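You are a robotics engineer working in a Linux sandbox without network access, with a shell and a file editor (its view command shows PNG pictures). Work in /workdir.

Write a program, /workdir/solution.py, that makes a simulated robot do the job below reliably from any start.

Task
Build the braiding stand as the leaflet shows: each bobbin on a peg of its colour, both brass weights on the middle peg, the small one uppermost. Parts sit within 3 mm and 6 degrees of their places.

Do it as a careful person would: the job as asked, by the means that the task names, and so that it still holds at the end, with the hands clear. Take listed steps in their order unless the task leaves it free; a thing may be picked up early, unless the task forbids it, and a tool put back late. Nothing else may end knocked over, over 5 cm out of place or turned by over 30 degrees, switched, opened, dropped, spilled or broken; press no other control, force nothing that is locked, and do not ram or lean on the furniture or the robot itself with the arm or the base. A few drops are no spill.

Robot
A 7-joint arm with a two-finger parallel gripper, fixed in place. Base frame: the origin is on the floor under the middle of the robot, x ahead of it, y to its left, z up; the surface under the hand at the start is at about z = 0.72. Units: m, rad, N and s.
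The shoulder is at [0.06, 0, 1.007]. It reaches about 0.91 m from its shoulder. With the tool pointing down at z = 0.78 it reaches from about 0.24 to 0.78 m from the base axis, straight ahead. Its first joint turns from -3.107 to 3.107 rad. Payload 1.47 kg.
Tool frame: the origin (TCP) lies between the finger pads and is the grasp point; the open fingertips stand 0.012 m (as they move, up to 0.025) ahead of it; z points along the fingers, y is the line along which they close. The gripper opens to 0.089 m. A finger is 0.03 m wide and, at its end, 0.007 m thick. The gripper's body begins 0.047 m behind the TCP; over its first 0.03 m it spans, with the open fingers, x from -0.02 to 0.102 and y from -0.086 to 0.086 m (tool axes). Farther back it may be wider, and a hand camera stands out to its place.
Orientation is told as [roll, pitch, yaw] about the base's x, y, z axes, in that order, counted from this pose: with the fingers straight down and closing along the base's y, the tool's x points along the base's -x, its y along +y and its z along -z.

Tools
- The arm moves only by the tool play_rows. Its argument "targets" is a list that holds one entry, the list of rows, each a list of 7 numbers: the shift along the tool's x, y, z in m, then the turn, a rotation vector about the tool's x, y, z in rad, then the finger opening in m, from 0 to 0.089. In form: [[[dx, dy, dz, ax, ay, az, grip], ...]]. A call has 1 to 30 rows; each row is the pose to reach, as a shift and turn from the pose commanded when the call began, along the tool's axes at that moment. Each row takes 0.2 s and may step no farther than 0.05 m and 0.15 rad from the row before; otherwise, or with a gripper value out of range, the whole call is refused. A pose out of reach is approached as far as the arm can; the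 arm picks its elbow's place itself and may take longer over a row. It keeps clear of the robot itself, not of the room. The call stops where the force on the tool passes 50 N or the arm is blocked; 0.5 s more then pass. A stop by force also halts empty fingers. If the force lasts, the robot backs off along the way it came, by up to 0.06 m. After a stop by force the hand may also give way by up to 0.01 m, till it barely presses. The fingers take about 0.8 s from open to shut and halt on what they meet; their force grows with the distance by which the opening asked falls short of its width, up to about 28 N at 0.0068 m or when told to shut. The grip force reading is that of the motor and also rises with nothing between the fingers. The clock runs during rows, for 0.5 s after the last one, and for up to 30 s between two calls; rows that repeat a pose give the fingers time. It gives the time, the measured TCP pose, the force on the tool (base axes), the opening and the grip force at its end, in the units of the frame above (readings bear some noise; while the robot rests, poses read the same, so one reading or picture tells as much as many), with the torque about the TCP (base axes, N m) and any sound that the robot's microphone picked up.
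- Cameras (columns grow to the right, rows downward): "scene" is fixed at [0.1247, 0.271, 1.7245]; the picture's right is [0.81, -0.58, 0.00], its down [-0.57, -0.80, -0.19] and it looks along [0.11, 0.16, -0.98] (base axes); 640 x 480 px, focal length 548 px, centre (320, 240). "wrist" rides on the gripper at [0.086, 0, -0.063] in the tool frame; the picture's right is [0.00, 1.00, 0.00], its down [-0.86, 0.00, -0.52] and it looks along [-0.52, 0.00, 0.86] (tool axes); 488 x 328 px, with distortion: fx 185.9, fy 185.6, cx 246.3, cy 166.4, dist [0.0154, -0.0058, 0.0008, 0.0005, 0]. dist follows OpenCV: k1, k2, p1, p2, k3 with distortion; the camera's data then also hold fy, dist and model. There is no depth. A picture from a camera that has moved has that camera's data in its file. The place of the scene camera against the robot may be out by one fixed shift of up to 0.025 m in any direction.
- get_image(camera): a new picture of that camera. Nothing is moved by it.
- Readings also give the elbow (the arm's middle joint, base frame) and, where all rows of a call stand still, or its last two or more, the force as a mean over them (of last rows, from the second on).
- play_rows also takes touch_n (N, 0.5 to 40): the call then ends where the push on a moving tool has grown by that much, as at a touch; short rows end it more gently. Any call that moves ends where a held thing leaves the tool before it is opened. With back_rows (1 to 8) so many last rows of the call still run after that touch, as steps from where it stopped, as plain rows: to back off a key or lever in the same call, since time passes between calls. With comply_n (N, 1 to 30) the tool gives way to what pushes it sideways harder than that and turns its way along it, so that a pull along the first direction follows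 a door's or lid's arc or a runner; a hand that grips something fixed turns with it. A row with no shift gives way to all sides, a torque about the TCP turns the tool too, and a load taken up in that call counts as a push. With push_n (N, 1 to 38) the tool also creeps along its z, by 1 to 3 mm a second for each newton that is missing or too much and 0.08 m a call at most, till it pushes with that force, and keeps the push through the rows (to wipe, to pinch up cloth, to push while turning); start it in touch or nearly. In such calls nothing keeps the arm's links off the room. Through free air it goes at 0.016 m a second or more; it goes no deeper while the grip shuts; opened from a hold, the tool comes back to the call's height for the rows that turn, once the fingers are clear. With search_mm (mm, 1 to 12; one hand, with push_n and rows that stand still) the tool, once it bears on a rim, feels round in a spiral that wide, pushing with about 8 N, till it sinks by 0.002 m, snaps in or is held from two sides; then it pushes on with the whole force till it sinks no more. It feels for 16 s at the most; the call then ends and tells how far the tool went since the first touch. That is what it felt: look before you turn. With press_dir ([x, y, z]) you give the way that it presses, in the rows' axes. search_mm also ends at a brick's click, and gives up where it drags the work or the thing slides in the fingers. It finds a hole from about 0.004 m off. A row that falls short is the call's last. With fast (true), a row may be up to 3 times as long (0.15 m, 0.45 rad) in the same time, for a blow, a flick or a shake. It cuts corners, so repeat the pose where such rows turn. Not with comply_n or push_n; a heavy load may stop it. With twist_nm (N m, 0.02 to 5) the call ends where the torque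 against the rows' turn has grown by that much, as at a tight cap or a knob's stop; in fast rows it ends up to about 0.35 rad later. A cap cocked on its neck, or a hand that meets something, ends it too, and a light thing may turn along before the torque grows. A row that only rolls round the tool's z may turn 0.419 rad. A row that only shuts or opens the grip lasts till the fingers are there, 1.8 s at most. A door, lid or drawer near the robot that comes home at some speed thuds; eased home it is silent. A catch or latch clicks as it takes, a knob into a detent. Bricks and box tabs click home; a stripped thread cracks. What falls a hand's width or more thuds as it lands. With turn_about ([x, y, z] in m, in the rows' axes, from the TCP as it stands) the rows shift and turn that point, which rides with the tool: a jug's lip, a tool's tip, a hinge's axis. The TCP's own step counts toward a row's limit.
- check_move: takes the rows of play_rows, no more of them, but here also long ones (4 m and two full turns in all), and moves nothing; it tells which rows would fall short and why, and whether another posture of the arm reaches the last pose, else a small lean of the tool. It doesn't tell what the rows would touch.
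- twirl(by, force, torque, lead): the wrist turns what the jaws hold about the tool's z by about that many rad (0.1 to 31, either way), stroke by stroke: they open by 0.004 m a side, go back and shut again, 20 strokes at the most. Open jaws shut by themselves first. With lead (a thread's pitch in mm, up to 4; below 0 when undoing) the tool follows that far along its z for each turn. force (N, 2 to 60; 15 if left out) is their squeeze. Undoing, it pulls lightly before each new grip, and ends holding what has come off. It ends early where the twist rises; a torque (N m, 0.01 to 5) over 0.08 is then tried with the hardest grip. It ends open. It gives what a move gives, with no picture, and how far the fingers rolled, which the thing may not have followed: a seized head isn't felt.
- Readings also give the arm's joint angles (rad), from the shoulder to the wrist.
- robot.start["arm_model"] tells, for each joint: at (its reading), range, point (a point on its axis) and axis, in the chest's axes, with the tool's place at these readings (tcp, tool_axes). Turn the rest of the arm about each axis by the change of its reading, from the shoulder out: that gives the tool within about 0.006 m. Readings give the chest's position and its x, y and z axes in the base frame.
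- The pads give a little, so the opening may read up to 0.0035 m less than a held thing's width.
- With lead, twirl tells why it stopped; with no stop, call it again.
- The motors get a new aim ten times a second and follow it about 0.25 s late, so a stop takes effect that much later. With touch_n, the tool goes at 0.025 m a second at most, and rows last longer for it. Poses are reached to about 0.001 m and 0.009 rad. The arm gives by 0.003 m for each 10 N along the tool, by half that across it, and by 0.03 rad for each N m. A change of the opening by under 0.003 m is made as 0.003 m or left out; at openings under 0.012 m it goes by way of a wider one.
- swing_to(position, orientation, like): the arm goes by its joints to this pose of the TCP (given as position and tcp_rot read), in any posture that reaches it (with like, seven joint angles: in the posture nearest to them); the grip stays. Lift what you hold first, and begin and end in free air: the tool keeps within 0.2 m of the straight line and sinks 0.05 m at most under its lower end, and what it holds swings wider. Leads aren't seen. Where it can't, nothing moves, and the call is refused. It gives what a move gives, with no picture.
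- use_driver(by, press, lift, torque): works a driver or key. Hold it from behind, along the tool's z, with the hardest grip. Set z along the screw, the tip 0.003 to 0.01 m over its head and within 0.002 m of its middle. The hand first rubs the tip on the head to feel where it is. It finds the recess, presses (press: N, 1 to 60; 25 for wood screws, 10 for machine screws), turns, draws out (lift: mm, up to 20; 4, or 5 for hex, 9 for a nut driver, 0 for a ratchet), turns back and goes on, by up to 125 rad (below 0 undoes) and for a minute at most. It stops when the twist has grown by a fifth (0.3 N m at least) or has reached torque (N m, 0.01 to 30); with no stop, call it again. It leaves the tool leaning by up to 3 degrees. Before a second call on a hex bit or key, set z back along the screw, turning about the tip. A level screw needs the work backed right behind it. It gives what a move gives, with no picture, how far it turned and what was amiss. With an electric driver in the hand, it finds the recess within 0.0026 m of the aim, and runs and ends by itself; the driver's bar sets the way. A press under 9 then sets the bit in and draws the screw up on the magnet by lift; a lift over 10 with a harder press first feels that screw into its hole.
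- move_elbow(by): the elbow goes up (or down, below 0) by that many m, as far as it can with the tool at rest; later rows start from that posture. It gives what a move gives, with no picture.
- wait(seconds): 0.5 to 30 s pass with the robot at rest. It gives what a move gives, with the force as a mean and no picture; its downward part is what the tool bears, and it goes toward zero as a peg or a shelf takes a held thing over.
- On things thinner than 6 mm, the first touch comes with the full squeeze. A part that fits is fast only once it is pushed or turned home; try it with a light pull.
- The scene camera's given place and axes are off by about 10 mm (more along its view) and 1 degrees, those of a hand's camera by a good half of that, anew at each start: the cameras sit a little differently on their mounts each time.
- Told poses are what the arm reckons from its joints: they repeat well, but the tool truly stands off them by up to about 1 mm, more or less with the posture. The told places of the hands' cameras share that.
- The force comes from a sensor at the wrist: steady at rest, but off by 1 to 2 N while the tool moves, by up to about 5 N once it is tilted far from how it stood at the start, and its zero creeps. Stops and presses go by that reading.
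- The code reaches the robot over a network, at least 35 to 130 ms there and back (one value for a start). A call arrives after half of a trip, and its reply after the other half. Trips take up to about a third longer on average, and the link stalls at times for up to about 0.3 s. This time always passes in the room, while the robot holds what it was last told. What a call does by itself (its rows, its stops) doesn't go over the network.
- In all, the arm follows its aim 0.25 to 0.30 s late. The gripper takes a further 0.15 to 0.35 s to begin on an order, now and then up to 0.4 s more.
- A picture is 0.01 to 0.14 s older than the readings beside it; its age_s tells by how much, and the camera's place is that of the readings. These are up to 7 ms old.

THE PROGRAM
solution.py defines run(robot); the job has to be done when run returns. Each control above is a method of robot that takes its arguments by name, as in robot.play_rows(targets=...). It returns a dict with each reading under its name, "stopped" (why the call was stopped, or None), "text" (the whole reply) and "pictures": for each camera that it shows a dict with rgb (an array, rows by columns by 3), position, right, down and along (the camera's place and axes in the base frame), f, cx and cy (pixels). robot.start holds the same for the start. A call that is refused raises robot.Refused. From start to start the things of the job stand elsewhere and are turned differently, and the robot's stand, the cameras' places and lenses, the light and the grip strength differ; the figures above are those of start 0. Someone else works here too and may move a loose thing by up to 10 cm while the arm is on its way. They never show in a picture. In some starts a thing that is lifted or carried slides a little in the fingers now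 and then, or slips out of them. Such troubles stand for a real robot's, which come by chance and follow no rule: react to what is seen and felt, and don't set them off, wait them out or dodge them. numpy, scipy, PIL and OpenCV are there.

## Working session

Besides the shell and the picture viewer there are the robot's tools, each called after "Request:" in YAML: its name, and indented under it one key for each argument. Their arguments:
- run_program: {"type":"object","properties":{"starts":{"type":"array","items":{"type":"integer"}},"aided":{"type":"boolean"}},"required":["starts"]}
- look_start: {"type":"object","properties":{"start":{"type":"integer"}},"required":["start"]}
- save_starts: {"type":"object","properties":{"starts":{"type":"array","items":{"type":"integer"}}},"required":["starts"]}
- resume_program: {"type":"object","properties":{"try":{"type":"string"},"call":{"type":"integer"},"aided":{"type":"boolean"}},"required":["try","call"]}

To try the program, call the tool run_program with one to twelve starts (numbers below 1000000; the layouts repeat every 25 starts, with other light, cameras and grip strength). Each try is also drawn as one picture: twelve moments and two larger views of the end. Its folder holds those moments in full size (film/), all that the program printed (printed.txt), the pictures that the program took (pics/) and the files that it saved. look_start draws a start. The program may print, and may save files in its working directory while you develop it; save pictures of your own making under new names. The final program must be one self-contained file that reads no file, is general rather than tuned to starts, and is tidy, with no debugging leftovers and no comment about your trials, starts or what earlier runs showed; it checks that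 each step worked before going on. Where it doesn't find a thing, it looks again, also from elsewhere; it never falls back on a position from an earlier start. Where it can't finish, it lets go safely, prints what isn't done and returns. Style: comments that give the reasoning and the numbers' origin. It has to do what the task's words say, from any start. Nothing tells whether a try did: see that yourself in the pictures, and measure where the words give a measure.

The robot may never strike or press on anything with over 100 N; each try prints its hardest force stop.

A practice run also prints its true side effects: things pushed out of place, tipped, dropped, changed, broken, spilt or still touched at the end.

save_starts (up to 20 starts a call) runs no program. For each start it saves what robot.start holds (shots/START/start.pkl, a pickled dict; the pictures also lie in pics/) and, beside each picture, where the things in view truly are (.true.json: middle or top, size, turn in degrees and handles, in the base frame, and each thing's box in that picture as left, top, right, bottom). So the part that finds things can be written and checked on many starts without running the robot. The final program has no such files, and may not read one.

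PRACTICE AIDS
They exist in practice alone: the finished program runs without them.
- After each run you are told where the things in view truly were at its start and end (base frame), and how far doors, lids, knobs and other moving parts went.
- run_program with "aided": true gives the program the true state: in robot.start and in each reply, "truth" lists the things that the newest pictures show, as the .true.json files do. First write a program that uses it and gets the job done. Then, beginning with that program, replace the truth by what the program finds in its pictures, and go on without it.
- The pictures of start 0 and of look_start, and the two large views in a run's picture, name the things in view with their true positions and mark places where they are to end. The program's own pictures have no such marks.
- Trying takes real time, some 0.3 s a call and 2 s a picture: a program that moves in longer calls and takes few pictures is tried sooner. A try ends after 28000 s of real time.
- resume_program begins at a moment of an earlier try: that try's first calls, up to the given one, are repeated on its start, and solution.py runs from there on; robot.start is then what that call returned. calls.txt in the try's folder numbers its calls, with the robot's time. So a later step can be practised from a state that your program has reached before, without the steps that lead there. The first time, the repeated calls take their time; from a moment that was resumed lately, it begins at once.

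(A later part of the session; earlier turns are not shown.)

```bash
cd /workdir && cat src/c_view.py src/c2_find.py
```

```text
# ------------------------------------------------------------------ pictures

class View:
    """One wrist picture.  `mount` is the correction to the camera's told place."""

    def __init__(self, picture, tool, opening, mount):
        self.rgb = np.asarray(picture["rgb"], np.float32)
        left, _, right = np.linalg.svd(np.column_stack([picture[k] for k in ("right", "down", "along")]))
        self.told = Pose(picture["position"], left @ right)
        self.focal = np.array([picture["f"], picture.get("fy", picture["f"])])
        self.centre = np.array([picture["cx"], picture["cy"]])
        self.lens = picture.get("dist", np.zeros(5))
        self.tool, self.opening = tool, opening
        # Logarithms, so that differences don't depend on the light.  The table is
        # greenish; wood and brass are warmer, unless a glare has bleached them.
        self.log = np.log(self.rgb + 8)
        self.hue = self.log - self.log.mean(2, keepdims=True)
        glare = np.clip((self.rgb[..., 0] - 215) / 40, 0, 1)
        self.warmth = self.log[..., 0] - self.log[..., 1] + 0.2 * glare
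        self.set_mount(mount)

    def set_mount(self, mount):
        """Also masks the fingers, by a wide margin while the mount is unknown."""
        self.camera = self.told.nudged(mount)
        margin = 0.0015 if mount.any() else 0.008
        mask = np.zeros(self.warmth.shape, np.uint8)
        body = self.project(self.tool.out([0.022 + margin, 0, -0.047 + margin]))[1]  # it may fill the lowest rows
        mask[2:min(int(body), len(mask) - 2), 2:-2] = 1
        tip = tip_ahead(self.opening)
        for side, (near, far) in itertools.product((-1, 1), zip(FINGER, FINGER[1:])):
            corners = [(x, side * (self.opening / 2 + y), tip - back + (margin if back == 0 else 0))
                       for x in (-0.015 - margin, 0.015 + margin)
                       for back, thick in (near, far) for y in (-margin / 2, thick + margin)]
            hull = cv2.convexHull(self.project(self.tool.out(corners)).round().astype(np.int32))
            cv2.fillConvexPoly(mask, hull, 0)
        self.clear = mask.astype(np.float32)

    def project(self, points, camera=None):
        ray = (camera or self.camera).into(points)
        x, y = np.moveaxis(ray[..., :2] / np.maximum(ray[..., 2:], 1e-3), -1, 0)
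        k1, k2, p1, p2, k3 = self.lens
        r2 = np.minimum(x * x + y * y, 4.0)  # the lens model holds only within the picture
        gain = 1 + r2 * (k1 + r2 * (k2 + r2 * k3))
        bent = [x * gain + 2 * p1 * x * y + p2 * (r2 + 2 * x * x),
                y * gain + 2 * p2 * x * y + p1 * (r2 + 2 * y * y)]
        return np.stack(bent, -1) * self.focal + self.centre

    @staticmethod
    def sample(image, pixels, smooth=cv2.INTER_LINEAR):
        grid = pixels.reshape(len(pixels), -1, 2).astype(np.float32)
        values = cv2.remap(image, grid, None, smooth)
        return values.reshape(pixels.shape[:-1] + image.shape[2:])

    def at(self, image, points):
        """The image's values at these points, and whether the points are in sight."""
        pixels = np.clip(self.project(points), -1e4, 1e4)
        return self.sample(image, pixels), self.sample(self.clear, pixels) > 0.99

    def in_sight(self, points, others, own=None):
        """Whether none of the others hides each of these points, which lie on `own`."""
        seen = self.at(self.clear, points)[1]
        sight = self.camera.p - points
        length = np.linalg.norm(sight, axis=1, keepdims=True)
        sight /= length
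        for other in others:
            # Follow the lines of sight, up to the camera, through the heights that the other fills.
            low, high = other.bounds()
            ends = np.clip(([low[2], high[2]] - points[:, 2:]) / np.maximum(sight[:, 2:], 0.1), 0.003, length)
            first, last = (points + sight * ends[:, [k]] for k in (0, 1))
            near = seen & (np.maximum(first, last) > low).all(1) & (np.minimum(first, last) < high).all(1)
            if near.any():
                gaps = other.distance(np.linspace(first[near], last[near], 24)).min(0)
                seen[near] = gaps > (-0.0007 if other is own else 0.001)
        return seen

    def outline(self, thing, others=()):
        """Those points of the thing's outline that nothing hides, and their tangents."""
        points, tangents = thing.shape.outline(thing.pose.into(self.camera.p))
        seen = self.in_sight(thing.pose.out(points), {thing, *others}, thing)
        return points[seen], tangents[seen]

    def across(self, points, tangents):
        """Pixels of the points, and the outline's unit normals there."""
        pixels = self.project(points)
        along = self.project(points + 1e-4 * tangents) - pixels
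        along /= np.linalg.norm(along, axis=-1, keepdims=True) + 1e-12
        return pixels, along[..., ::-1] * [1, -1]

    def edges(self, points, tangents, reach):
        """The strongest change of colour within `reach` pixels across the outline."""
        pixels, normals = self.across(points, tangents)
        steps = np.arange(-reach - 1.5, reach + 1.51, 0.25)
        line = pixels[:, None] + steps[:, None] * normals[:, None]
        beside = normals[:, None, ::-1] * [1, -1]
        colour = sum(self.sample(self.rgb, line + k * beside, cv2.INTER_CUBIC) for k in (-0.8, 0, 0.8)) / 3
        change = np.linalg.norm(colour[:, 8:] - colour[:, :-8], axis=2)  # over 2 px, the blur's width
        best = change[:, 2:-2].argmax(1) + 2
        before, peak, after = (change[np.arange(len(best)), best + k] for k in (-2, 0, 2))
        offset = steps[best + 4] + 0.25 * (after - before) / np.maximum(2 * peak - before - after, 1e-6)
        found = (peak >= np.maximum(before, after)) & (peak > 10)  # grain stays under 10
        return pixels + offset[:, None] * normals, normals, found


def fit(thing, views, spread, others=(), reaches=(4, 2.5, 1.5, 1.5), mount=None):
    """Move the thing till its outline lies on the pictures' edges.

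    `spread` is how far it may lie from where it was (three shifts, three turns,
    in its own axes).  A `mount` that is given is fitted along with it.
    Returns the share of the outline that is borne out, by an edge within 0.7 px.
    Chance edges give about a third, and a part in plain view three quarters:
    all limits on that share lie between, the lower ones for what is half hidden.
    """
    start = replace(thing)
    # The mount is said to be off by some 5 mm and 0.01 rad: allow twice that.
    spread = np.r_[spread, [] if mount is None else [0.01] * 3 + [0.02] * 3] + 1e-7
    step = np.r_[np.zeros(6), [] if mount is None else mount] / spread

    def misses(step, matches):
        step = step * spread
        pose = Pose(*start.nudged(step[:6]))
        return np.concatenate([
            ((view.project(pose.out(points), None if mount is None else view.told.nudged(step[6:]))
              - pixels) * normals).sum(1) for view, points, pixels, normals in matches])

    for reach in reaches:
        matches, total = [], 0
        for view in views:
            points, tangents = view.outline(thing, others)
            if len(points):
                pixels, normals, found = view.edges(thing.pose.out(points), tangents @ thing.pose.R.T, reach)
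                matches.append((view, points[found], pixels[found], normals[found]))
                total += len(points)
        if total < 12:
            return 0.0
        for round_ in range(6):  # Gauss-Newton; weights after Cauchy, so that stray edges count little
            miss = misses(step, matches)
            if round_ == 0:
                slope = np.column_stack([(misses(step + 1e-3 * unit, matches) - miss) / 1e-3
                                         for unit in np.eye(len(step))])
            weighted = slope.T / ((0.2 * reach) ** 2 + miss ** 2)
            step = step - np.linalg.solve(weighted @ slope + np.eye(len(step)), weighted @ miss + step)
        thing.pose = Pose(*start.nudged((step * spread)[:6]))
        if mount is not None:
            mount[:] = (step * spread)[6:]
            for view in views:
                view.set_mount(mount)
    return float((np.abs(misses(step, matches)) < 0.7).sum() / max(total, 40))


def search(thing, views, spread, others=(), count=1500):
    """Move the thing to that pose within `spread` whose outline has most contrast."""
    steps = np.random.default_rng(0).uniform(-1, 1, (count, 6)) * spread
    steps[0] = 0
    places, axes = thing.nudged(steps)
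    turns, score = axes.swapaxes(1, 2), np.zeros(count)
    for view in views:
        points, tangents = view.outline(thing, others)
        if len(points):
            pixels, normals = view.across(points @ turns + places[:, None], tangents @ turns)
            change = view.sample(view.log, pixels + 1.5 * normals) - view.sample(view.log, pixels - 1.5 * normals)
            score += (np.linalg.norm(change, axis=-1).clip(0, 0.6) * view.sample(view.clear, pixels)).sum(1)
    thing.pose = Pose(places[score.argmax()], axes[score.argmax()])


# ------------------------------------------------------------ finding things
# These only propose places, so their limits are low; `fit` has the last word.
# Wood is about 0.25 warmer than the table, and pale wood 0.6 lighter than a
# hole or the base (both as logarithms): scores are shares of those steps.

class Map:
    """A level square, cut into cells, onto which pictures are laid."""

    def __init__(self, centre, half, cell):
        self.cell, self.floor = cell, centre[2]
        steps = np.arange(-half, half + cell / 2, cell)
        self.x, self.y = np.meshgrid(centre[0] + steps, centre[1] + steps)

    def points(self, height):
        return np.dstack([self.x, self.y, np.full_like(self.x, self.floor + height)])

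    def value(self, image, points):
        cells = (points[..., :2] - [self.x[0, 0], self.y[0, 0]]) / self.cell
        column, row = np.moveaxis(np.clip(cells.round().astype(int), 0, len(image) - 1), -1, 0)
        return image[row, column]

    def mean_colour(self, views, height):
        """At each cell, the mean of the pictures that show it, and their number."""
        total, sights = np.zeros(self.x.shape + (3,), np.float32), np.zeros_like(self.x, np.float32)
        for view in views:
            colour, seen = view.at(view.log, self.points(height))
            total += colour * seen[..., None]
            sights += seen
        return total / np.maximum(sights, 1)[..., None], sights

    def moved(self, image, by):
        """At each cell, the image's value `by` farther on."""
        shift = np.float32([[1, 0, -by[0] / self.cell], [0, 1, -by[1] / self.cell]])
        return cv2.warpAffine(image, shift, image.shape[1::-1], borderMode=cv2.BORDER_REPLICATE)

    def ring_mean(self, image, seen, inner, outer):
        """Mean of what is in sight on a ring round each cell, and the share in sight."""
        steps = np.arange(-np.ceil(outer / self.cell), np.ceil(outer / self.cell) + 1) * self.cell
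        radius = np.hypot(*np.meshgrid(steps, steps))
        kernel = np.float32((radius >= inner) & (radius <= outer))
        total, share = (cv2.filter2D(np.float32(part), -1, kernel / kernel.sum(), borderType=cv2.BORDER_CONSTANT)
                        for part in (image * seen, seen))
        return total / np.maximum(share, 1e-3), share

    def peaks(self, score, least, gap, count):
        """The highest places of the score, at least `gap` apart."""
        score, found = score.copy(), []
        while len(found) < count and score.max() > least:
            best = np.unravel_index(score.argmax(), score.shape)
            found.append(np.array([self.x[best], self.y[best], self.floor]))
            score[np.hypot(self.x - self.x[best], self.y - self.y[best]) < gap] = 0
        return found


def spot_base(view, count=3):
    """Places of a warm square of the base's size, on cooler ground: likeliest first."""
    area = Map(at_height(view.camera.p, TABLE), 0.5, 0.004)
    warmth, seen = view.at(view.warmth, area.points(BASE.height))
    warmth = cv2.GaussianBlur(np.where(seen, warmth.clip(-0.2, 0.3), np.nan), (3, 3), 0)
    half, yaws, scores = BASE.half[0], np.radians(np.arange(0, 90, 4)), []
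    for yaw in yaws:
        sides = []
        for axes in (turn((yaw + k * np.pi / 2) * UP) for k in range(4)):
            steps = [area.moved(warmth, axes @ [half - 0.007, y, 0]) - area.moved(warmth, axes @ [half + 0.009, y, 0])
                     for y in (-0.093, -0.07, 0, 0.07, 0.093)]  # between the coloured discs
            sides.append(np.nan_to_num(steps).clip(0, 0.3).mean(0))
        scores.append(np.mean(sides, 0))
    best = np.argmax(scores, 0)
    return [Thing(BASE, Pose(point, turn(yaws[area.value(best, point)] * UP)))
            for point in area.peaks(np.max(scores, 0), 0.12, 0.03, count)]


def spot_discs(shape, views, area, count):
    """Places where pictures agree on a round face of that size with a dark hole.

    The face is warmer than the table, and paler than the base.
    """
    hole, scores, weights = TOP.bore if shape is TOP else BORE, [], []
    for view in views:
        points = area.points(shape.height)
        light, seen = view.at(view.log[..., 0], points)
        cue = view.at(view.warmth, points)[0] / 0.25 if area.floor < TABLE + 0.02 else light / 0.6
        face, share = area.ring_mean(cue, seen, hole + 0.002, shape.radius - 0.002)
        round_it = area.ring_mean(cue, seen, shape.radius + 0.002, shape.radius + 0.007)[0]
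        in_hole, hole_share = area.ring_mean(light, seen, 0, 0.6 * hole)
        dark = area.ring_mean(light, seen, hole + 0.002, min(3 * hole, shape.radius))[0] - in_hole
        scores.append(np.sqrt(np.clip(face - round_it, 0, 1) * np.clip(dark / 0.6, 0, 1)))
        # Near, steep views count most.
        steep = (view.camera.p[2] - area.floor) / np.linalg.norm(points - view.camera.p, axis=-1)
        weights.append((np.minimum(share, hole_share) > 0.6) * steep ** 3)
    score = np.sum(np.multiply(scores, weights), 0) / np.maximum(np.sum(weights, 0), 0.3)
    return [Thing(shape, Pose(point)) for point in area.peaks(score, 0.2, 1.5 * shape.radius, count)]


def spot_legs(views, area, count):
    """Places where pictures agree on an upright, warm bar of a leg's width."""
    total, weight = 0, 0
    for view in views:
        side = np.cross(UP, area.points(0) - view.camera.p)
        side *= 1.8 * LEG.radius / (np.linalg.norm(side, axis=-1, keepdims=True) + 1e-9)
        for z in np.linspace(0.03, 0.16, 8):
            (left, _), (middle, seen), (right, _) = (
                view.at(view.warmth, area.points(z) + k * side) for k in (-1, 0, 1))
            total = total + seen * np.clip((middle - (left + right) / 2) / 0.25, 0, 1)
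            weight = weight + seen
    return [Thing(LEG, Pose(point)) for point in area.peaks(total / np.maximum(weight, 16), 0.2, 0.025, count)]


def spot_leaning(foot, views):
    """A leg that has fallen back into its hole in the block, which lets it lean by up to 0.2 rad."""
    leg = Thing(LEG, Pose(foot), pivot=TENON / 2 * UP)
    search(leg, views, [0, 0, 0, 0.22, 0.22, 0])
    fit(leg, views, [0.002, 0.002, 0.003, 0.02, 0.02, 0])
    return leg


def spot_lying(shape, views, area, count, earlier=()):
    """Places where pictures agree on the pale wood along the upper side of a toppled part.

    What `earlier` pictures show there is taken off, so that only what is new counts.
    """
    if shape is LEG:  # (paler, darker) points: a leg is paler than what is beside it
        pairs = [((x, 0), (x, y)) for x in (-0.05, -0.017, 0.017, 0.05) for y in (-0.018, 0.018)]
    else:  # and a bobbin's flanges are paler than its thread
        pairs = [((side * 0.0155, y), (side * 0.006, y)) for side in (-1, 1) for y in (-0.006, 0.006)]
    colour, sights = area.mean_colour(views, 1.8 * shape.radius)
    colour -= area.mean_colour(earlier, 1.8 * shape.radius)[0]
    yaws, scores = np.arange(0, np.pi, 0.1 if shape is LEG else 0.2), []
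    for yaw in yaws:
        axes = turn(yaw * UP)[:2, :2]
        steps = [(area.moved(colour, axes @ pale) - area.moved(colour, axes @ dark)).max(-1) for pale, dark in pairs]
        scores.append(np.min(steps, 0) * (sights > 1))
    best, found = np.argmax(scores, 0), []
    for point in area.peaks(np.max(scores, 0), 0.1, 0.03, count):
        axis = level(yaws[area.value(best, point)])
        middle = Pose(point + shape.radius * UP, np.column_stack([-UP, np.cross(UP, axis), axis]))
        found.append(Thing(shape, middle @ Pose(-shape.half * UP), pivot=shape.half * UP))
    return found


def spot_leaflet(views, base, azimuth):
    """The leaflet by its foot: a line of its width, white behind, beyond the base."""
    ahead, along = np.meshgrid(np.arange(0.11, 0.45, 0.003), np.arange(-0.5, 0.5, 0.003))
    best = (None, 0.25)
    for facing in azimuth + np.radians(np.arange(-45, 46, 2)):
        axes = turn(facing * UP)
        points = Pose(base.pose.p, axes).out(np.dstack([ahead, along, 0 * ahead]))
        total, count = 0, 0
        for view in views:
            light, seen = view.at(view.log[..., 0], points)
            both = seen & np.roll(seen, 2, 1) & np.roll(seen, -2, 1)
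            total = total + both * np.clip(np.roll(light, -2, 1) - np.roll(light, 2, 1), 0, 0.7)
            count = count + both
        step = np.float32(total / np.maximum(count, 1))
        score = cv2.blur(step, (1, int(2 * LEAFLET.half[1] / 0.003)))[:, 2:-2]
        if score.max() > best[1]:
            foot = points[:, 2:-2][np.unravel_index(score.argmax(), score.shape)]
            face = Pose(foot, axes @ turn([0, LEAFLET_LEAN, 0]))
            best = (Thing(LEAFLET, face @ Pose([LEAFLET.half[0] - 0.005, 0, 0])), score.max())
    return best[0]


def end_share(leg, view):
    """The share of the outline of a leg's upper end that has an edge within a pixel."""
    points, tangents = view.outline(leg)
    end = points[:, 2] > LEG.height - TENON - 0.001
    if not end.any():
        return 0.0
    points = leg.pose.out(points[end])
    pixels, _, found = view.edges(points, tangents[end] @ leg.pose.R.T, 1.5)
    return (found & (np.linalg.norm(pixels - view.project(points), axis=1) < 1)).sum() / max(len(points), 12)


def colour_at(sights):
    """The hue at the points of these (view, points) pairs; None if all are out of sight."""
    hues = [hue[seen] for hue, seen in (view.at(view.hue, points) for view, points in sights) if seen.any()]
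    return np.median(np.vstack(hues), 0) if hues else None


def thread_colour(bobbin, views, others):
    """Read where the band of thread between the flanges shows widest; a narrow one blurs into the wood."""
    bands = []
    for view in views:
        eye = bobbin.pose.into(view.camera.p) - BOBBIN.half * UP
        out = np.hypot(*eye[:2]) - 0.015
        hidden = 0.002 * abs(eye[2]) / max(out, 1e-4)  # by the nearer flange
        pixels = (0.026 - hidden) * max(out, 0) * view.focal[0] / (eye @ eye)
        middle = BOBBIN.half[2] - np.sign(eye[2]) * hidden / 2
        points = bobbin.pose.out([0.015 * level(compass(eye) + a) + middle * UP for a in (-0.3, 0, 0.3)])
        if pixels > 3 and view.in_sight(points, set(others) - {bobbin}).all():
            bands.append((pixels, view, points))
    return colour_at((view, points) for _, view, points in sorted(bands, key=lambda band: -band[0])[:5])


def is_brass(weight, views):
    """Brass has far more green than blue in it, except where a glare bleaches it."""
    face = weight.pose.out(circle(0.6 * weight.shape.radius, weight.shape.height, 12)[0])
    sights = [view.at(view.log, face) for view in views]
    colours = [np.median(colour[seen], 0) for colour, seen in sights if seen.any()]
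    return any(green - blue > 0.4 for _, green, blue in colours)


class Clutter:
    """Whatever else covers the table, taken to be as high as a gear or a block."""

    HEIGHT = 0.035

    def __init__(self, views, base, known):
        self.area = Map(base.pose.p, 0.6, 0.003)
        points = self.area.points(0)
        hues, seen = map(np.array, zip(*(view.at(view.hue, points) for view in views)))
        near = np.linalg.norm(points - base.pose.p, axis=-1) < 0.25
        around = hues[seen & near & (base.distance(points) > 0.01)]
        table = np.median(around[around[:, 1] > around[:, 0]], 0)
        # A cell is bare if any picture shows the table's hue there.
        like = (np.linalg.norm(hues - table, axis=-1) < 0.13) & (hues[..., 1] > 0.45 * table[1])
        bare = (seen & like).any(0) | ~seen.any(0)
        for thing in known:
            bare |= thing.distance(self.area.points(0.01)) < 0.012
        covered = cv2.morphologyEx(np.uint8(~bare), cv2.MORPH_OPEN, np.ones((4, 4), np.uint8))
        self.gap = cv2.distanceTransform(1 - covered, cv2.DIST_L2, 3) * self.area.cell

    def distance(self, points):
        return np.maximum(self.area.value(self.gap, points), points[..., 2] - TABLE - self.HEIGHT)
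```

```bash
cd /workdir && cat src/d_arm.py src/e_scene.py
```

```text
# ------------------------------------------------------------------- the arm

# The hand's measures follow the robot's description.
OPEN = 0.089  # widest opening
PAD = 0.015  # half a finger's width
FINGER = [(0, 0.007), (0.035, 0.013), (0.05, 0.025), (0.075, 0.04)]  # behind its tip: how thick
STRAIGHT_DOWN = np.diag([-1.0, 1.0, -1.0])  # tool axes at roll = pitch = yaw = 0
LOOK_DOWN = 0.54  # the camera's angle to the fingers: at this tilt it looks straight down


def tool_axes(heading, tilt):
    """Tool axes with the camera on the side `heading` and the fingers tilted that way."""
    x = np.cos(tilt) * level(heading) + np.sin(tilt) * UP
    z = np.sin(tilt) * level(heading) - np.cos(tilt) * UP
    return np.column_stack([x, np.cross(z, x), z])


def heading_of(axes):
    return compass(axes[:, 1]) + np.pi / 2


def tip_ahead(opening):
    """How far the fingertips stand ahead of the TCP.

    They ride on links of 0.055 m, which gives the stated 0.012 m when open
    and 0.025 m when nearly shut.
    """
    return np.sqrt(0.055 ** 2 - (opening / 2 - 0.009) ** 2) - 0.030


def hand_balls(opening):
    """Balls (x, y, z, radius; tool axes) that fill the hand, its camera and the wrist."""
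    tip, half = tip_ahead(opening), opening / 2
    balls = [(0.086, 0, -0.068, 0.02), (0.07, 0, -0.11, 0.012), (0, 0, -0.067, 0.02),
             (0, 0, -0.19, 0.045), (0, 0, -0.25, 0.06)]
    for side in (-1, 1):
        balls += [(x, side * (half + 0.002 + 0.17 * back), tip - back, 0.005)
                  for x in (-0.01, 0, 0.01) for back in (0.005, 0.017, 0.03)]
        balls += [(0, side * (half + 0.01), tip - 0.05, 0.016),
                  (0, side * max(half + 0.02, 0.04), tip - 0.08, 0.022),
                  (0, side * 0.025, -0.11, 0.04), (0, side * 0.025, -0.15, 0.04)]
    return np.array(balls)


class Arm:
    """Turns poses in the base frame into rows, and keeps the last readings."""

    def __init__(self, robot):
        self.robot = robot
        self.read(robot.start)
        self.aim = self.tool  # the pose last commanded
        self.grip = OPEN
        self.shoulder = np.add(robot.start["chest position"], robot.start["arm_model"]["point"][1])

    def read(self, reply):
        axes = Rotation.from_euler("xyz", reply["tcp_rot"]).as_matrix() @ STRAIGHT_DOWN
        self.tool = Pose(reply["position"], axes)
        self.force = np.array(reply.get("mean force", reply["wrist_force"]), float)
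        self.width = reply["gripper_width"]
        self.joints = np.array(reply["joint angles"])

    def rows(self, poses):
        steps = [self.aim.inverse() @ pose for pose in poses]
        return [[*s.p.tolist(), *Rotation.from_matrix(s.R).as_rotvec().tolist(), self.grip]
                for s in steps]

    def play(self, poses, touch=None):
        """Go through the poses, 30 to a call.

        With `touch` (N) it ends where it meets something, and returns whether
        it did.  Without, any stop is a trouble.
        """
        for first in range(0, len(poses), 30):
            part = poses[first:first + 30]
            reply = self.robot.play_rows(targets=[self.rows(part)], **({"touch_n": touch} if touch else {}))
            self.read(reply)
            stopped, short = reply["stopped"], any(key.startswith("out of reach") for key in reply)
            if not stopped and not short:
                self.aim = part[-1]
                continue
            # The commanded pose is now the measured one, or its foot on the rows' line.
            way = part[-1].p - self.aim.p
            if stopped and "row's line" in stopped and way @ way > 0:
                self.aim = self.aim.shifted(way * ((self.tool.p - self.aim.p) @ way) / (way @ way))
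            else:
                self.aim = self.tool
            if not stopped:
                raise OutOfReach("a pose is out of reach")
            if not touch:
                raise Trouble(stopped.split(";")[0])
            return True
        return False

    @staticmethod
    def line(start, goal, step=0.03):
        """Poses on a straight line, within the 0.05 m and 0.15 rad that a row may take."""
        spin = turn_between(start.R, goal.R)
        count = int(max(np.linalg.norm(goal.p - start.p) / step, np.linalg.norm(spin) / 0.13)) + 1
        return [Pose(start.p + (goal.p - start.p) * k, turn(spin * k) @ start.R)
                for k in np.arange(1, count + 1) / count]

    def shift(self, by, step=0.03, still=0, touch=None):
        """Shift the commanded pose; two or more still rows give a mean force."""
        goal = self.aim.shifted(by)
        return self.play(self.line(self.aim, goal, step) + [goal] * still, touch)

    def reach(self, goal, still=0, touch=None):
        """Go straight to goal, making up for how far the tool stands off its aim."""
        self.aim = self.tool
        return self.play(self.line(self.aim, goal) + [goal] * still, touch)

    def rise_to(self, z):
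        """Straight up, as far as the arm can."""
        with suppress(OutOfReach):
            self.shift(max(0.0, z - self.tool.p[2]) * UP)

        self.grip = float(np.clip(opening, 0.0, OPEN))
        with suppress(OutOfReach):  # the fingers move all the same
            self.play([self.aim])

    def azimuth(self, point):
        return compass(point - self.shoulder)

    def radius(self, point):
        return apart(point, self.shoulder)

    def arc(self, start, goal, bulge=0.0):
        """Poses on an arc round the shoulder, which bulges outwards by that much.

        The last joint's angle is about azimuth less heading and ends at half a
        turn, so the heading is counted from the azimuth and never passes that.
        """
        def polar(pose):
            azimuth = self.azimuth(pose.p)
            twist = wrap(heading_of(pose.R) - azimuth)
            rest = turn_between(STRAIGHT_DOWN, turn((np.pi - heading_of(pose.R)) * UP) @ pose.R)
            return np.r_[self.radius(pose.p), azimuth, pose.p[2], twist, rest]

        a, b = polar(start), polar(goal)
        if abs(a[3]) > 2 and a[3] * self.joints[6] > 0:
            a[3] -= 2 * np.pi * np.sign(a[3])
        d = b - a
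        length = np.linalg.norm([abs(d[0]) + np.pi * abs(bulge), d[1] * (max(a[0], b[0]) + abs(bulge)), d[2]])
        count = int(max(length / 0.03, (abs(d[1] + d[3]) + np.linalg.norm(d[4:])) / 0.12)) + 1
        poses = []
        for share in np.arange(1, count + 1) / count:
            radius, azimuth, z, twist, *rest = a + d * share
            point = self.shoulder + (radius + bulge * np.sin(np.pi * share)) * level(azimuth)
            poses.append(Pose(at_height(point, z), turn((azimuth + twist - np.pi) * UP) @ turn(rest) @ STRAIGHT_DOWN))
        return poses

    def strain(self, tool):
        """A cost that passes 1 as the pose nears the arm's limits.

        By the arm's model, the last axis meets the wrist 0.247 m behind the TCP
        and 0.076 m beside its centre.  Upper arm and forearm are 0.298 m and
        0.351 m long, and the forearm's axis is 0.22 rad steeper than its line.
        """
        span = tool.p - 0.247 * tool.R[:, 2] - self.shoulder
        length, radius = np.linalg.norm(span), np.hypot(*span[:2])
        stretch = length - 0.076 * np.linalg.norm(np.cross(span / length, tool.R[:, 2]))
        twist = abs(wrap(heading_of(tool.R) - compass(span)))
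        # The wrist has to stay bent inwards or sideways: near straight, the arm
        # swings through to a mirrored posture, and the tool leaves its line.
        outwards, sideways, down = tool.R[:, 2] @ turn(compass(span) * UP) * [1, 1, -1]
        tilt = np.arctan2(outwards, down)
        x, z = radius - 0.076 * np.cos(tilt), span[2] - 0.076 * np.sin(tilt)
        cosine = (x * x + z * z + 0.351 ** 2 - 0.298 ** 2) / (2 * 0.351 * np.hypot(x, z))
        bend = np.arctan2(x, -z) - np.arccos(min(cosine, 1)) - 0.22 - tilt + 0.6 * abs(sideways)
        return (max(0, (stretch - 0.60) / 0.035) ** 4
                + max(0, (0.28 - radius) / 0.08) ** 4  # near its column the arm has to dodge itself
                + 0.04 * twist ** 2 + max(0, (twist - 2.2) / 0.3) ** 4
                + np.clip((0.25 - bend) / 0.15, 0, 2) ** 2)

    def wound_up(self):
        """Whether the wrist is bent the wrong way, or the shoulder has drifted round towards the column."""
        return self.joints[5] < -0.25 or abs(self.joints[0] - self.azimuth(self.tool.p)) > 2.0

    def unwind(self, hang):
        """Rise and swing to a plain posture, elbow up; what is held hangs that far under the TCP."""
        azimuth = self.azimuth(self.tool.p)
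        clear = TABLE + 0.26 + hang  # the stand's 0.2 m, and the swing may sink by 0.05 m
        point = at_height(self.shoulder + 0.45 * level(azimuth), clear + 0.1)
        self.rise_to(clear + 0.01)
        with suppress(OutOfReach):
            self.reach(Pose(point, self.tool.R))
        if self.tool.p[2] < clear:
            raise Trouble("the arm can't rise")
        angles = Rotation.from_matrix(tool_axes(azimuth, LOOK_DOWN) @ STRAIGHT_DOWN.T).as_euler("xyz")
        self.read(self.robot.swing_to(position=point.tolist(), orientation=angles.tolist(),
                                      like=[float(azimuth), -0.5, 0, 2.3, 0, 0.8, 0]))
        self.aim = self.tool


# ------------------------------------------------------- the stand and its grips

GAPE, LET_GO = 0.018, 0.012  # how much wider than a part the fingers open to take it, and to leave it


@dataclass(eq=False)
class Place:
    """Where a part belongs, in the base's frame; its fit begins `lead` higher."""
    shape: Turned
    at: np.ndarray
    lead: float
    colour: np.ndarray = None
    filled: bool = False

    def suits(self, part):
        """The discs' hues are 0.8 rad or more apart, or else the same."""
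        return self.colour is None or angle_between(self.colour, part.colour) < 0.3


def places_in_order():
    face = BASE.height * UP
    return ([Place(LARGE, face, MIDDLE_PEG_HEIGHT),
             Place(SMALL, face + LARGE.height * UP, MIDDLE_PEG_HEIGHT - LARGE.height)]
            + [Place(BOBBIN, face + at, PEG_HEIGHT) for at in PEGS]
            + [Place(LEG, face + at - TENON * UP, TENON) for at in SOCKETS]
            + [Place(TOP, face + (LEG.height - 2 * TENON) * UP, TENON)])


def alike(pose, shape):
    """The poses in which the shape looks the same as in this one."""
    count = 4 if shape in (BASE, TOP) else 36
    return [pose @ Pose(np.zeros(3), turn(2 * np.pi * k / count * UP)) for k in range(count)]


def grip_width(shape):
    """The top is held by its wall; one finger then rests with both edges in its middle hole."""
    if shape is TOP:
        return TOP.radius - np.sqrt(TOP.bore ** 2 - PAD ** 2)
    return 2 * shape.radius


def most_slide(shape):
    """How far a part can slide down and still be held: its height, or a leg's tenon and the pads under it."""
    return min(shape.height, TENON + 0.027)


def grips(shape):
    """Ways to hold a standing part: (the tool's pose in the part's frame, a cost)."""
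    width = grip_width(shape)
    tip = tip_ahead(width)
    if shape is TOP:  # midway between two holes, the fingertips 2 mm short of its underside
        return [(Pose([0, side * (TOP.radius - width / 2), 0.002 + tip], tool_axes(0, 0)), 0.0) for side in (-1, 1)]
    found = []
    # About 0.4 rad of tilt lets the camera look down on both part and place;
    # more gives reach, less gives room.
    for tilt in (0.1, 0.25, 0.4, 0.55, 0.7, 0.85, 1.0):
        axes = tool_axes(0, tilt)
        if shape is LEG:  # just under the upper tenon
            point = (LEG.height - TENON - 0.003) * UP
        else:  # as deep as can be: the pads' lowest corner 1.5 mm over the underside
            point = [-0.006 if shape is BOBBIN else -0.010, 0, 0.0015] - axes @ [-PAD, 0, tip]
        found.append((Pose(point, axes), 4 * (tilt - 0.36) ** 2))
    return found


def righting_grips(shape):
    """Ways to hold a toppled part so that a quarter turn of the hand sets it upright.

    One corner of the pads is 1.5 mm over the table when the part lies, and the
    other is 1.5 mm over the part's underside when it stands.
    """
    tip, found = tip_ahead(grip_width(shape)), []
    for tilt in (1.05, 1.15, 1.25, -0.5):  # the last for parts that are far away
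        axes, side = tool_axes(0, tilt), np.sign(tilt)
        along = LEG.height - TENON - 0.015 if shape is LEG else 0.0015 + 2 * PAD * np.sin(abs(tilt))
        corner = [side * (shape.radius - 0.0015), 0, along]
        found.append((Pose(corner - axes @ [side * PAD, 0, tip], axes), abs(tilt - 1.15)))
    return found


def lying(shape):
    """The pose of such a part that lies on the origin, its axis along x."""
    return Pose([-shape.half[2], 0, shape.radius], [[0, 0, 1], [0, -1, 0], [1, 0, 0]])


def carrying_grips(shape):
    """Ways to hold a toppled part that is to stay lying: anywhere along it, or a bobbin by its ends.

    For reach, the hand may tilt along the part or roll round it; the lowest
    corner of the open fingers is 1.5 mm over the table.
    """
    tip, found = tip_ahead(grip_width(shape)), []
    leans = ((0.35, 0), (0, 0), (-0.35, 0), (0, 0.2), (0, -0.2))
    for along, (tilt, roll) in itertools.product(np.linspace(-1, 1, 9), leans):
        axes = tool_axes(0, tilt) @ turn([roll, 0, 0])
        corner = abs(axes[2, :2]) @ [PAD, shape.radius + GAPE / 2 + FINGER[0][1]]
        depth = (shape.radius - 0.0015 - corner) / -axes[2, 2]  # of the tips, past its axis
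        middle = [along * (0.072 if shape is LEG else 0.02), 0, shape.radius]
        cost = 0.2 * abs(along) + 0.3 * abs(tilt - 0.35) + abs(roll)
        found.append((Pose(middle - (tip - depth) * axes[:, 2], axes), cost))
    if shape is BOBBIN:
        found += [(Pose(np.zeros(3), turn(np.pi / 2 * UP)) @ grip, cost) for grip, cost in grips(BOBBIN)]
    return [(lying(shape).inverse() @ grip, cost) for grip, cost in found]


def presentations(part, grip):
    """The poses of the part that look like its own and that the grip suits."""
    if not part.lies():
        return alike(part.pose, part.shape)
    middle = Pose(part.middle(), part.pose.R)
    poses = [middle @ Pose(np.zeros(3), np.diag(flip)) @ Pose(-part.shape.half * UP)
             for flip in ((1, 1, 1), (1, -1, -1), (-1, 1, -1), (-1, -1, 1))]
    return [pose for pose in poses if pose.R[2, 0] * grip.R[0, 2] < 0]  # the fingers come from above


def part_balls(shape, sliding=False):
    """Balls (x, y, z, radius; its own axes) that fill a part, and the room that a `sliding` leg may take."""
    if shape is TOP:
        return np.column_stack([circle(TOP.radius - 0.009, 0.009, 24)[0], np.full(24, 0.009)])
    if shape is LEG:
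        heights = np.linspace(LEG.radius - most_slide(LEG) * sliding, LEG.height - LEG.radius, 15)
        return np.array([(0, 0, z, LEG.radius) for z in heights])
    return np.column_stack([circle(shape.radius - 0.006, 0.006, 8)[0], np.full(8, 0.006)])


class Scene:
    """What is known to stand on the table."""

    def __init__(self):
        self.base, self.leaflet, self.clutter = None, None, None
        self.places, self.loose = places_in_order(), []
        self.first_views = []  # of the table before anything was touched
        self.vacated = []  # points of the table that parts were taken from
        self.feet = []  # and where the feet of legs stood in their block

    def seat(self, place):
        return self.base.pose @ Pose(place.at)

    def built(self):
        """The base, its pegs and the parts that are on it."""
        face = self.base.pose @ Pose(BASE.height * UP)
        return ([self.base, Thing(MIDDLE_PEG, face)] + [Thing(PEG, face @ Pose(at)) for at in PEGS]
                + [Thing(place.shape, self.seat(place)) for place in self.places if place.filled])

    def things(self):
        return self.built() + self.loose if self.base else []

    def crowding(self, tools, balls, but=None, margin=0.02):
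        """A cost for each tool pose: 1 for each thing that the balls graze, steeply more within."""
        centres = np.array([tool.out(balls[:, :3]) for tool in tools])
        gaps = [(thing.distance(centres) - balls[:, 3]).min(1)
                for thing in self.things() + [self.leaflet] if thing and thing is not but]
        bulky = balls[:, 3] > 0.01  # the fingertips are meant to come near the table
        gaps.append((centres[..., 2] - balls[:, 3] - TABLE + margin * ~bulky).min(1))
        cost = (np.maximum(0, 1 - np.array(gaps) / margin) ** 2 + np.maximum(0, np.array(gaps) / -0.001)).sum(0)
        if self.clutter:  # known only roughly, so it counts less
            cost += 0.5 * np.maximum(0, 1 - (self.clutter.distance(centres) - balls[:, 3]).min(1) / 0.01) ** 2
        return cost

    def pattern(self):
        """A copy of the base that looks as it does by now."""
        bobbins = [place.at for place in self.places if place.filled and place.shape is BOBBIN]
        return Thing(Board(bobbins), self.base.pose)

    def hides_base(self, view, held):
        """With a leg held from the side, the fingers may leave too little of the base in sight for a fit."""
        return len(view.outline(self.pattern(), self.things()[1:] + [held])[0]) < 30

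    def follow_base(self, views, held=None, rough=False):
        """Fit the base anew, as it is loose; returns how well it is borne out."""
        base = self.pattern()
        spread = np.array([0.003, 0.003, 0, 0, 0, 0.02]) * (4 if rough else 1)
        share = fit(base, views, spread, self.things()[1:] + [held] * bool(held), (7, 5) * rough + (4, 2.5, 1.5, 1.5))
        if share > 0.45:
            self.base.pose = base.pose
        return share

    def follow_legs(self, view, held):
        """Shift the stand's pose to where the legs' upper ends are seen."""
        things, shifts = self.built(), []
        for leg in (thing for thing in things if thing.shape is LEG):
            end = leg.pose.out(LEG.height * UP)
            if fit(leg, [view], [0.001, 0.001, 0, 0.005, 0.005, 0], things + [held]) > 0.5:
                shifts.append(leg.pose.out(LEG.height * UP) - end)
        if len(shifts) > 1:
            self.base.pose = self.base.pose.shifted(np.mean(shifts, 0) * [1, 1, 0])

    def sits(self, shape, views, seat, least=0.42):
        """Whether the pictures show such a part within 2.5 mm of that seat."""
        part = Thing(shape, seat)
        # Only the top is large enough for its height to be told from one picture.
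        spread = [0.002, 0.002, 0.003, 0.02, 0.02, 0.02] if shape is TOP else [0.002, 0.002, 0, 0, 0, 0]
        share = fit(part, views, spread, self.built())
        return share > least and np.linalg.norm(part.pose.p - seat.p) < 0.0025 and part.pose.lean() < 0.04

    def free(self, shape=None):
        return [place for place in self.places if not place.filled and shape in (None, place.shape)]

    def lacks(self, shape=None):
        """Whether fewer loose parts are known than are still needed."""
        return sum(shape in (None, part.shape) for part in self.loose) < len(self.free(shape))

    def name_colour(self, bobbin, views):
        """Give it the hue of the disc that its thread is most like; returns whether the thread shows."""
        seen = thread_colour(bobbin, views, self.things())
        if seen is not None:  # stray light shifts a strong hue less than a weak one
            bobbin.colour = min((place.colour for place in self.places if place.shape is BOBBIN),
                                key=lambda disc: angle_between(disc, seen) * np.linalg.norm(disc))
        return seen is not None

    def guesses(self, shape, views):
        """Batches of poses in which the shape may show: as laid out, then as a fall may leave it."""
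        def around(height, half, cell):
            return Map(self.base.pose.p + height * UP, half, cell)

        if shape is TOP:  # on its block; leaning on the stand; on the bobbins; on the legs' ends
            for height, half in ((0.012, 0.54), (0.04, 0.3), (0.06, 0.2), (0.187, 0.12)):
                yield spot_discs(TOP, views, around(height, half, 0.004), 3)
        elif shape is LEG:  # 8 mm up in their block; leaning there; on the table; across a block or the stand
            yield spot_legs(views, around(0.008, 0.48, 0.003), 12)
            yield [spot_leaning(foot, views) for foot in self.feet]
            for height in (0, BASE.height, BASE.height + BOBBIN.height):
                yield spot_lying(LEG, views, around(height, 0.48, 0.003), 5, self.first_views)
        else:  # on the table or on the base
            for height, half, count in ((0, 0.54, 40), (BASE.height, 0.11, 14)):
                yield spot_discs(shape, views, around(height, half, 0.0015), count)
                if shape is BOBBIN:
                    yield spot_lying(BOBBIN, views, around(height, half, 0.002), count)

    def weigh(self, part, views, others):
        """Fit a guess; returns the share of its outline that is borne out, less any doubts."""
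        share = locate(part, views, others, rough=True)
        if part.shape in (LARGE, SMALL) and not is_brass(part, views):
            return 0.0
        # What showed before anything could fall is no toppled part.  A bobbin may lie
        # where it stood, though, and then some of its outline was there.
        if part.lies() and share > 0.4:
            if locate(replace(part), self.first_views, ()) > share * (0.75 if part.shape is BOBBIN else 0.5):
                return 0.0
        # The kit is laid out round its base; farther off lie other kits.
        return share - 0.5 * max(0.0, apart(part.pose.p, self.base.pose.p) - 0.45)

    def take_stock(self, views):
        """Find the parts that are still needed."""
        self.loose = []
        for shape in (TOP, LEG, BOBBIN, LARGE, SMALL):
            wanted, others, found, best = len(self.free(shape)), self.things(), [], []
            for batch in self.guesses(shape, views) if wanted else ():
                for part in batch:
                    # No part lies within another, but a bobbin may have fallen over a peg, and the
                    # top over a leg.  (A yellow disc with its peg would pass for a weight.)
                    if shape is TOP or all(other.distance(part.middle()) > 0.003
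                                           for other in others if (shape, other.shape) != (BOBBIN, PEG)):
                        found.append((self.weigh(part, views, others), part))
                best = distinct(found)[:wanted]
                if not self.first_views or sum(share > 0.55 for share, _ in best) == wanted:
                    break
            # Standing legs hide each other and a lying bobbin has weak edges, so less of them has to show.
            self.loose += [part for share, part in best if share > (0.4 if (shape is LEG) != part.lies() else 0.5)]
        self.loose = [part for part in self.loose if part.shape is not BOBBIN or self.name_colour(part, views)]
        self.clutter = Clutter(views, self.base, self.things())


def distinct(found):
    """The (share, part) pairs, best first, without those that lie within a better one."""
    kept = []
    for share, part in sorted(found, key=lambda pair: -pair[0]):
        if all(other.distance(part.middle()) > 0.003 and apart(other.middle(), part.middle()) > other.shape.radius
               for _, other in kept):
            kept.append((share, part))
    return kept


def locate(part, views, others, within=0.004, rough=False):
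    """Fit a loose part; returns how well it is borne out.

    One picture tells no height, so that is only left free for a rough guess,
    which is fitted to several.
    """
    if part.shape is TOP:  # it may lie aslant, half off its block
        if rough:
            search(part, views, [0.006, 0.006, 0.012, 0.3, 0.3, 0], others, count=4000)
            search(part, views, [0.003, 0.003, 0.003, 0.06, 0.06, 0], others)
            search(part, views, [0, 0, 0, 0, 0, np.pi / 4], others, count=100)
        spread = [0.005, 0.005, 0.005, 0.1, 0.1, 0.05] if rough else [0.002, 0.002, 0.001, 0.015, 0.015, 0.02]
        return fit(part, views, spread, others, (6, 4, 2.5, 1.5))
    if not part.lies():
        search(part, views, [within, within, 0, 0, 0, 0], others, count=300)
        return fit(part, views, [0.003, 0.003, 0, 0, 0, 0], others, (3, 2, 1.5))
    if part.shape is BOBBIN:
        search(part, views, [0, 0.012 if rough else within, within, 0.25, 0, 0], others, count=2500)
        return fit(part, views, [0, 0.003, 0.003, 0.1, 0, 0], others, (3, 2, 1.5))
    if rough:  # a leg may rest with one end on something
        search(part, views, [0.012, 0.006, 0.035, 0.08, 0.3, 0], others, count=6000)
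    search(part, views, [0.003 * rough, within, 0.02 if rough else within, 0.03, 0.04 * rough, 0], others)
    return fit(part, views, [0.004 * rough, 0.003, 0.004, 0.03, 0.05 * rough, 0], others, (3, 2, 1.5))
```

```bash
cd /workdir && sed -n 1,260p src/f_job.py
```

```text
# ------------------------------------------------------------------- the job

HIGH = 1.03  # a height of the TCP that clears the leaflets (0.27 m) and the finished stand (0.2 m)
PATIENCE = 12  # setbacks in a row, with no part fitted, before it gives up


class Job:
    def __init__(self, robot):
        self.robot, self.arm, self.scene = robot, Arm(robot), Scene()
        self.mount = np.zeros(6)  # the correction to the camera's told place
        self.held = None  # a Thing, with its pose in the tool's frame
        self.grasp = None  # that pose as it was when the fingers closed
        self.source = None  # the same Thing as it was before it was taken
        self.unsure = None  # a place that a part was brought over, but not yet seen in
        self.snags = []  # the tool's poses at troubles since the last part was fitted

    # ---- moving and looking

    def look(self):
        picture = self.robot.get_image(camera="wrist")["pictures"]["wrist"]
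        return View(picture, self.arm.tool, self.arm.width, self.mount)

    def balls(self):
        balls = hand_balls(max(self.arm.width, self.arm.grip))
        if self.held:
            part = part_balls(self.held.shape, sliding=True)
            balls = np.vstack([balls, np.column_stack([self.held.pose.out(part[:, :3]), part[:, 3]])])
        return balls

    def travel(self, goal):
        """Up, across and down, by the lowest way that is clear."""
        arm, balls = self.arm, self.balls()
        start, least, way = arm.tool, np.inf, None
        far = max(start.p, goal.p, key=arm.radius)
        for rise, bulge, ramp in itertools.product((0, 0.02, 0.05, 0.09, 0.14, 0.2), (0, -0.06, 0.06, -0.12), (0, 1)):
            cost = 4 * rise + 3 * abs(bulge) + 0.3 * ramp
            if cost < least:
                z = max(start.p[2], goal.p[2]) + rise
                up, over = (Pose(at_height(pose.p, z), pose.R) for pose in (start, goal))
                across = [up] + arm.arc(up, over, bulge)
                if ramp:  # far out, the arm reaches only low down: slope to there at 45 degrees
                    across = [pose.shifted(min(0, far[2] + 0.02 + apart(pose.p, far) - z) * UP) for pose in across]
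                cost += 3 * self.scene.crowding(across, balls, margin=0.025).max() + max(map(arm.strain, across))
            if cost < least:  # a corner's pose comes twice, or the arm would cut it
                least, way = cost, arm.line(start, across[0]) + across + across[-1:] + arm.line(across[-1], goal)
        arm.aim = start
        # Where no way is quite clear, feel along the best.  12 N is over the error of a turning sensor.
        if arm.play(way, touch=12 * (self.scene.crowding(way, balls, margin=0.001).max() > 2)):
            raise Trouble("the hand met something on its way")

    def go(self, goal):
        """Travel to goal, from a plain posture if the present one doesn't lead there."""
        if self.held or not self.arm.wound_up():
            with suppress(OutOfReach):
                return self.travel(goal)
        self.arm.unwind(hang=LEG.height if self.held and self.held.shape is LEG else 0.03)
        try:
            return self.travel(goal)
        except OutOfReach:
            self.snags.append(goal)
            raise

    def view_from(self, radius, azimuth):
        self.go(Pose(at_height(self.arm.shoulder + radius * level(azimuth), HIGH), tool_axes(azimuth, LOOK_DOWN)))
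        return self.look()

    def find_base(self):
        """Sweep to both sides till the base shows."""
        scene, known = self.scene, self.scene.base
        ahead = self.arm.azimuth(known.pose.p if known else self.arm.tool.p)
        for radius, aside in itertools.product((0.45, 0.33), (0, 0.5, -0.5, 1.0, -1.0, 1.5, -1.5)):
            view = self.view_from(radius, ahead + aside)
            for base in spot_base(view):
                if known:  # of four turns that look alike, the nearest keeps the colours right
                    base.pose = max(alike(base.pose, BASE), key=lambda pose: pose.R[:, 0] @ known.pose.R[:, 0])
                scene.base = base
                # While the camera's place is uncertain, the base's height is left free.
                if fit(scene.pattern(), [view], [0.01, 0.01, 0.01, 0, 0, 0.1], scene.built()[1:], (5, 3, 2)) > 0.55:
                    return
            scene.base = known
        raise Trouble("the base is not in sight")

    def survey(self):
        """Look over the table.  The first time, the base also calibrates the camera."""
        arm, scene = self.arm, self.scene
        arm.grip = OPEN
        calibrated = self.mount.any()
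        if not calibrated:
            self.find_base()
        azimuth = arm.azimuth(scene.base.pose.p)
        # A picture spans about 0.9 m of the table, and these show each spot within reach from several sides.
        views = [self.view_from(radius, azimuth + aside) for radius, aside in
                 ((0.45, -0.6), (0.45, 0), (0.45, 0.6), (0.58, 0.45), (0.58, 0), (0.58, -0.45))]
        # Turning and tilting the hand tells the camera's shift from the base's place.
        for twist, tilt in ((-1.6, 0.44), (0, 0), (1.6, 0.44)):
            point = scene.base.pose.p - 0.03 * level(azimuth + twist)
            self.go(Pose(at_height(point, 0.99), tool_axes(azimuth + twist, tilt)))
            views.append(self.look())
        if not calibrated:
            self.calibrate(views)
        elif scene.follow_base(views) < 0.5:
            self.find_base()
            scene.follow_base(views, rough=True)
        place = self.unsure
        if place:  # a part that slipped over its place may have fallen home
            place.filled = scene.sits(place.shape, views, scene.seat(place))
        scene.leaflet = spot_leaflet(views, scene.base, azimuth) or scene.leaflet
        scene.take_stock(views)
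        # Where parts are missing, look from nearer in and from farther round.
        for radius, asides in ((0.32, (0.8, 0, -0.8)), (0.55, (-1.0, -0.2, 0.2, 1.0))):
            if scene.lacks():
                views += [self.view_from(radius, azimuth + aside) for aside in asides]
                scene.take_stock(views)
        # Brass on brass has faint edges: less has to show of a part that is nowhere else.
        if place and not place.filled and scene.lacks(place.shape):
            place.filled = scene.sits(place.shape, views, scene.seat(place), least=0.33)
        scene.first_views, self.unsure = scene.first_views or views, None

    def calibrate(self, views):
        """Fit the camera's mount along with the base, and read the discs' colours."""
        scene, reaches = self.scene, (9, 7, 5, 3, 2, 1.5, 1.5)
        if fit(scene.base, views, [0.02, 0.02, 0, 0, 0, 0.1], scene.built(), reaches, self.mount) < 0.6:
            self.mount[:] = 0
            raise Trouble("the base's pattern doesn't match")
        for place in scene.free(BOBBIN):
            ring = scene.base.pose.out(circle(0.7 * DISC_RADIUS, BASE.height, 12, place.at)[0])
            place.colour = colour_at((view, ring) for view in views)

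    # ---- choosing

    def costs(self, tools, balls, but=None):
        """For each of these tool poses, how little room it leaves the hand and the arm."""
        costs = self.scene.crowding(tools, balls, but) + [self.arm.strain(tool) for tool in tools]
        for snag in self.snags:  # come from another side than the one that failed
            same = [apart(tool.p, snag.p) < 0.01 and abs(tool.R[:, 1] @ snag.R[:, 1]) > 0.85 for tool in tools]
            costs += 2 * np.array(same)
        return costs

    def way_in(self, seats, shape, grip, but=None):
        """The cost and the tool pose of the best way to bring a part, held like that, to one of the seats."""
        tools = [pose @ grip for seat in seats for pose in alike(seat, shape)]
        costs = self.costs(tools, hand_balls(grip_width(shape) + LET_GO), but)
        return costs.min(), tools[costs.argmin()]

    def best_grip(self, part, choices, seats=()):
        """The cost, the part's pose and the grip of the best choice, which also has room at one of the seats."""
        found = []
        for grip, cost in choices:
            poses = presentations(part, grip)
            here = self.costs([pose @ grip for pose in poses], hand_balls(grip_width(part.shape) + GAPE), part)
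            there = self.way_in(seats, part.shape, grip, part)[0] if seats else 0.0
            found.append((cost + here.min() + there, poses[here.argmin()], grip))
        return min(found, key=lambda choice: choice[0])

    def place_for(self, part):
        """The farthest that suits it, which then doesn't stand in the way of the next."""
        places = [place for place in self.scene.free(part.shape) if place.suits(part)]
        if part.lies():  # the hand will come from the side, so room counts most
            choices = righting_grips(part.shape)
            return min(places, key=lambda place: self.best_grip(part, choices, [self.scene.seat(place)])[0])
        return max(places, key=lambda place: apart(self.scene.seat(place).p, part.pose.p))

    def next_part(self):
        shape, base = self.scene.free()[0].shape, self.scene.base

        def rank(part):
            if base.distance(part.middle()) < 0.02:  # it has fallen onto the base, where it is in the way
                return 0, 0.0
            if shape is LEG:  # a toppled one needs room at its socket; the nearest has a free way there
                return 2 - part.lies(), apart(part.pose.p, base.pose.p)
            # A toppled bobbin needs room where it lies.  The farthest needs the
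            # most tilt, for which the base has room while it is empty.
            return 2 + part.lies(), -self.arm.radius(part.pose.p)

        parts = [part for part in self.scene.loose if part.shape is shape]
        if shape is BOBBIN:
            parts = [part for part in parts if any(place.suits(part) for place in self.scene.free(BOBBIN))]
        if not parts:
            raise Trouble(f"no {shape.name} is in sight")
        return min(parts, key=rank)

    # ---- picking up

    def pick(self, part, choices, seats=()):
        arm, scene, shape = self.arm, self.scene, part.shape
        _, part.pose, grip = self.best_grip(part, choices, seats)
        arm.grip = grip_width(shape) + GAPE
        self.go((part.pose @ grip).shifted(0.055 * UP))
        # Look from above, and again with the part between the fingers.
        self.follow(part, 0.006)
        tool = part.pose @ grip
        arm.reach(Pose(at_height(tool.p, arm.tool.p[2] - 0.005), tool.R))
        if arm.shift((tool.p[2] - arm.tool.p[2]) * UP, step=0.01, touch=6):
            if part.lies() and arm.tool.p[2] < tool.p[2] + 0.035:  # any higher, it wasn't the fingertips
                self.roll_clear(part)
            raise Trouble(f"the fingers met something beside the {shape.name}")
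        if not part.lies():  # seen end on, a lying part tells little
            self.follow(part, 0.003)
        if np.linalg.norm((part.pose @ grip).p - arm.tool.p) > 0.0015:
            arm.reach(part.pose @ grip)
        # Closing centres the part between the pads and squares it to them.
        seen = arm.tool.inverse() @ part.pose
        axis = seen.R[:, 2]
        hold = Pose([seen.p[0], grip.inverse().p[1], seen.p[2]], turn(np.cross(axis, axis * [1, 0, 1])) @ seen.R)
        arm.set_grip(0)
        if abs(arm.width - grip_width(shape)) > 0.004:  # the pads give by up to 3.5 mm
            raise Trouble(f"the fingers didn't close on the {shape.name}")
        scene.loose.remove(part)
        if shape is LEG and not part.lies():
            scene.feet.append(part.pose.p)
        elif shape is not TOP and part.middle()[2] < TABLE + 0.022:
            scene.vacated.append(at_height(part.middle(), TABLE))
        self.held, self.grasp, self.source = Thing(shape, hold, pivot=hold.into([0, 0, 0.01])), hold, part
        arm.shift(0.045 * UP, step=0.012)  # clear of its block and its neighbours

    def follow(self, part, within):
        """Fit a loose part anew, in case it has been moved."""
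        if locate(part, [self.look()], self.scene.things(), within) < 0.35:
            raise Trouble(f"the {part.shape.name} is not where it was")

    # ---- putting in place

    def in_hand(self):
        return self.arm.tool @ self.held.pose

    def check_hold(self):
        """A leg that has slid far is still held by its upper tenon."""
        shape = self.held.shape
        least = 2 * SOCKET_RADIUS if shape is LEG else grip_width(shape)
        if not least - 0.005 < self.arm.width < grip_width(shape) + 0.005:
            raise Trouble(f"the {shape.name} has left the pads")

    def measure_held(self, view):
        """Fit the held part as it should be, and as if it had slid down the pads or swung in them."""
        self.check_hold()
        shape, expected = self.held.shape, replace(self.held, pose=self.in_hand())
        spin = 0.02 * (shape is TOP)

        def attempt(doubt, slide=0.0, play=0.0, swing=0.0):
            """The farther from what is expected, the more has to speak for it."""
            part = replace(expected, pose=expected.pose.shifted(-slide * UP))
            if play:  # the pads leave it free along x and z, and to turn about y
                search(part, [view], [0.002 + 0.015 * swing, 0, play, 0, swing, 3 * spin], count=int(3e5 * play))
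            # A small part's tilt is known better from its grasp than a picture tells it.
            tilt = 0.015 if swing or shape is TOP else 0
            return fit(part, [view], [0.002, 0.001, 0.002 if play else 0.0005, tilt / 3, tilt, spin]) - doubt, part

        if shape is LEG:
            fits = [self.fit_held_leg(expected, view)]
        else:
            slides = np.arange(-0.008, most_slide(shape), 0.004)
            fits = [attempt(0)] + [attempt(0.06 + abs(slide), slide, 0.002) for slide in slides]
        # Seen end on, a part looks much the same when tilted: only a poor fit speaks for that.
        if max(share for share, _ in fits) < 0.58:
            fits.append(attempt(0.2, play=0.012, swing=0.2))
        share, part = max(fits, key=lambda pair: pair[0])
        if share < 0.35:
            raise Trouble(f"the {shape.name} has shifted in the fingers")
```

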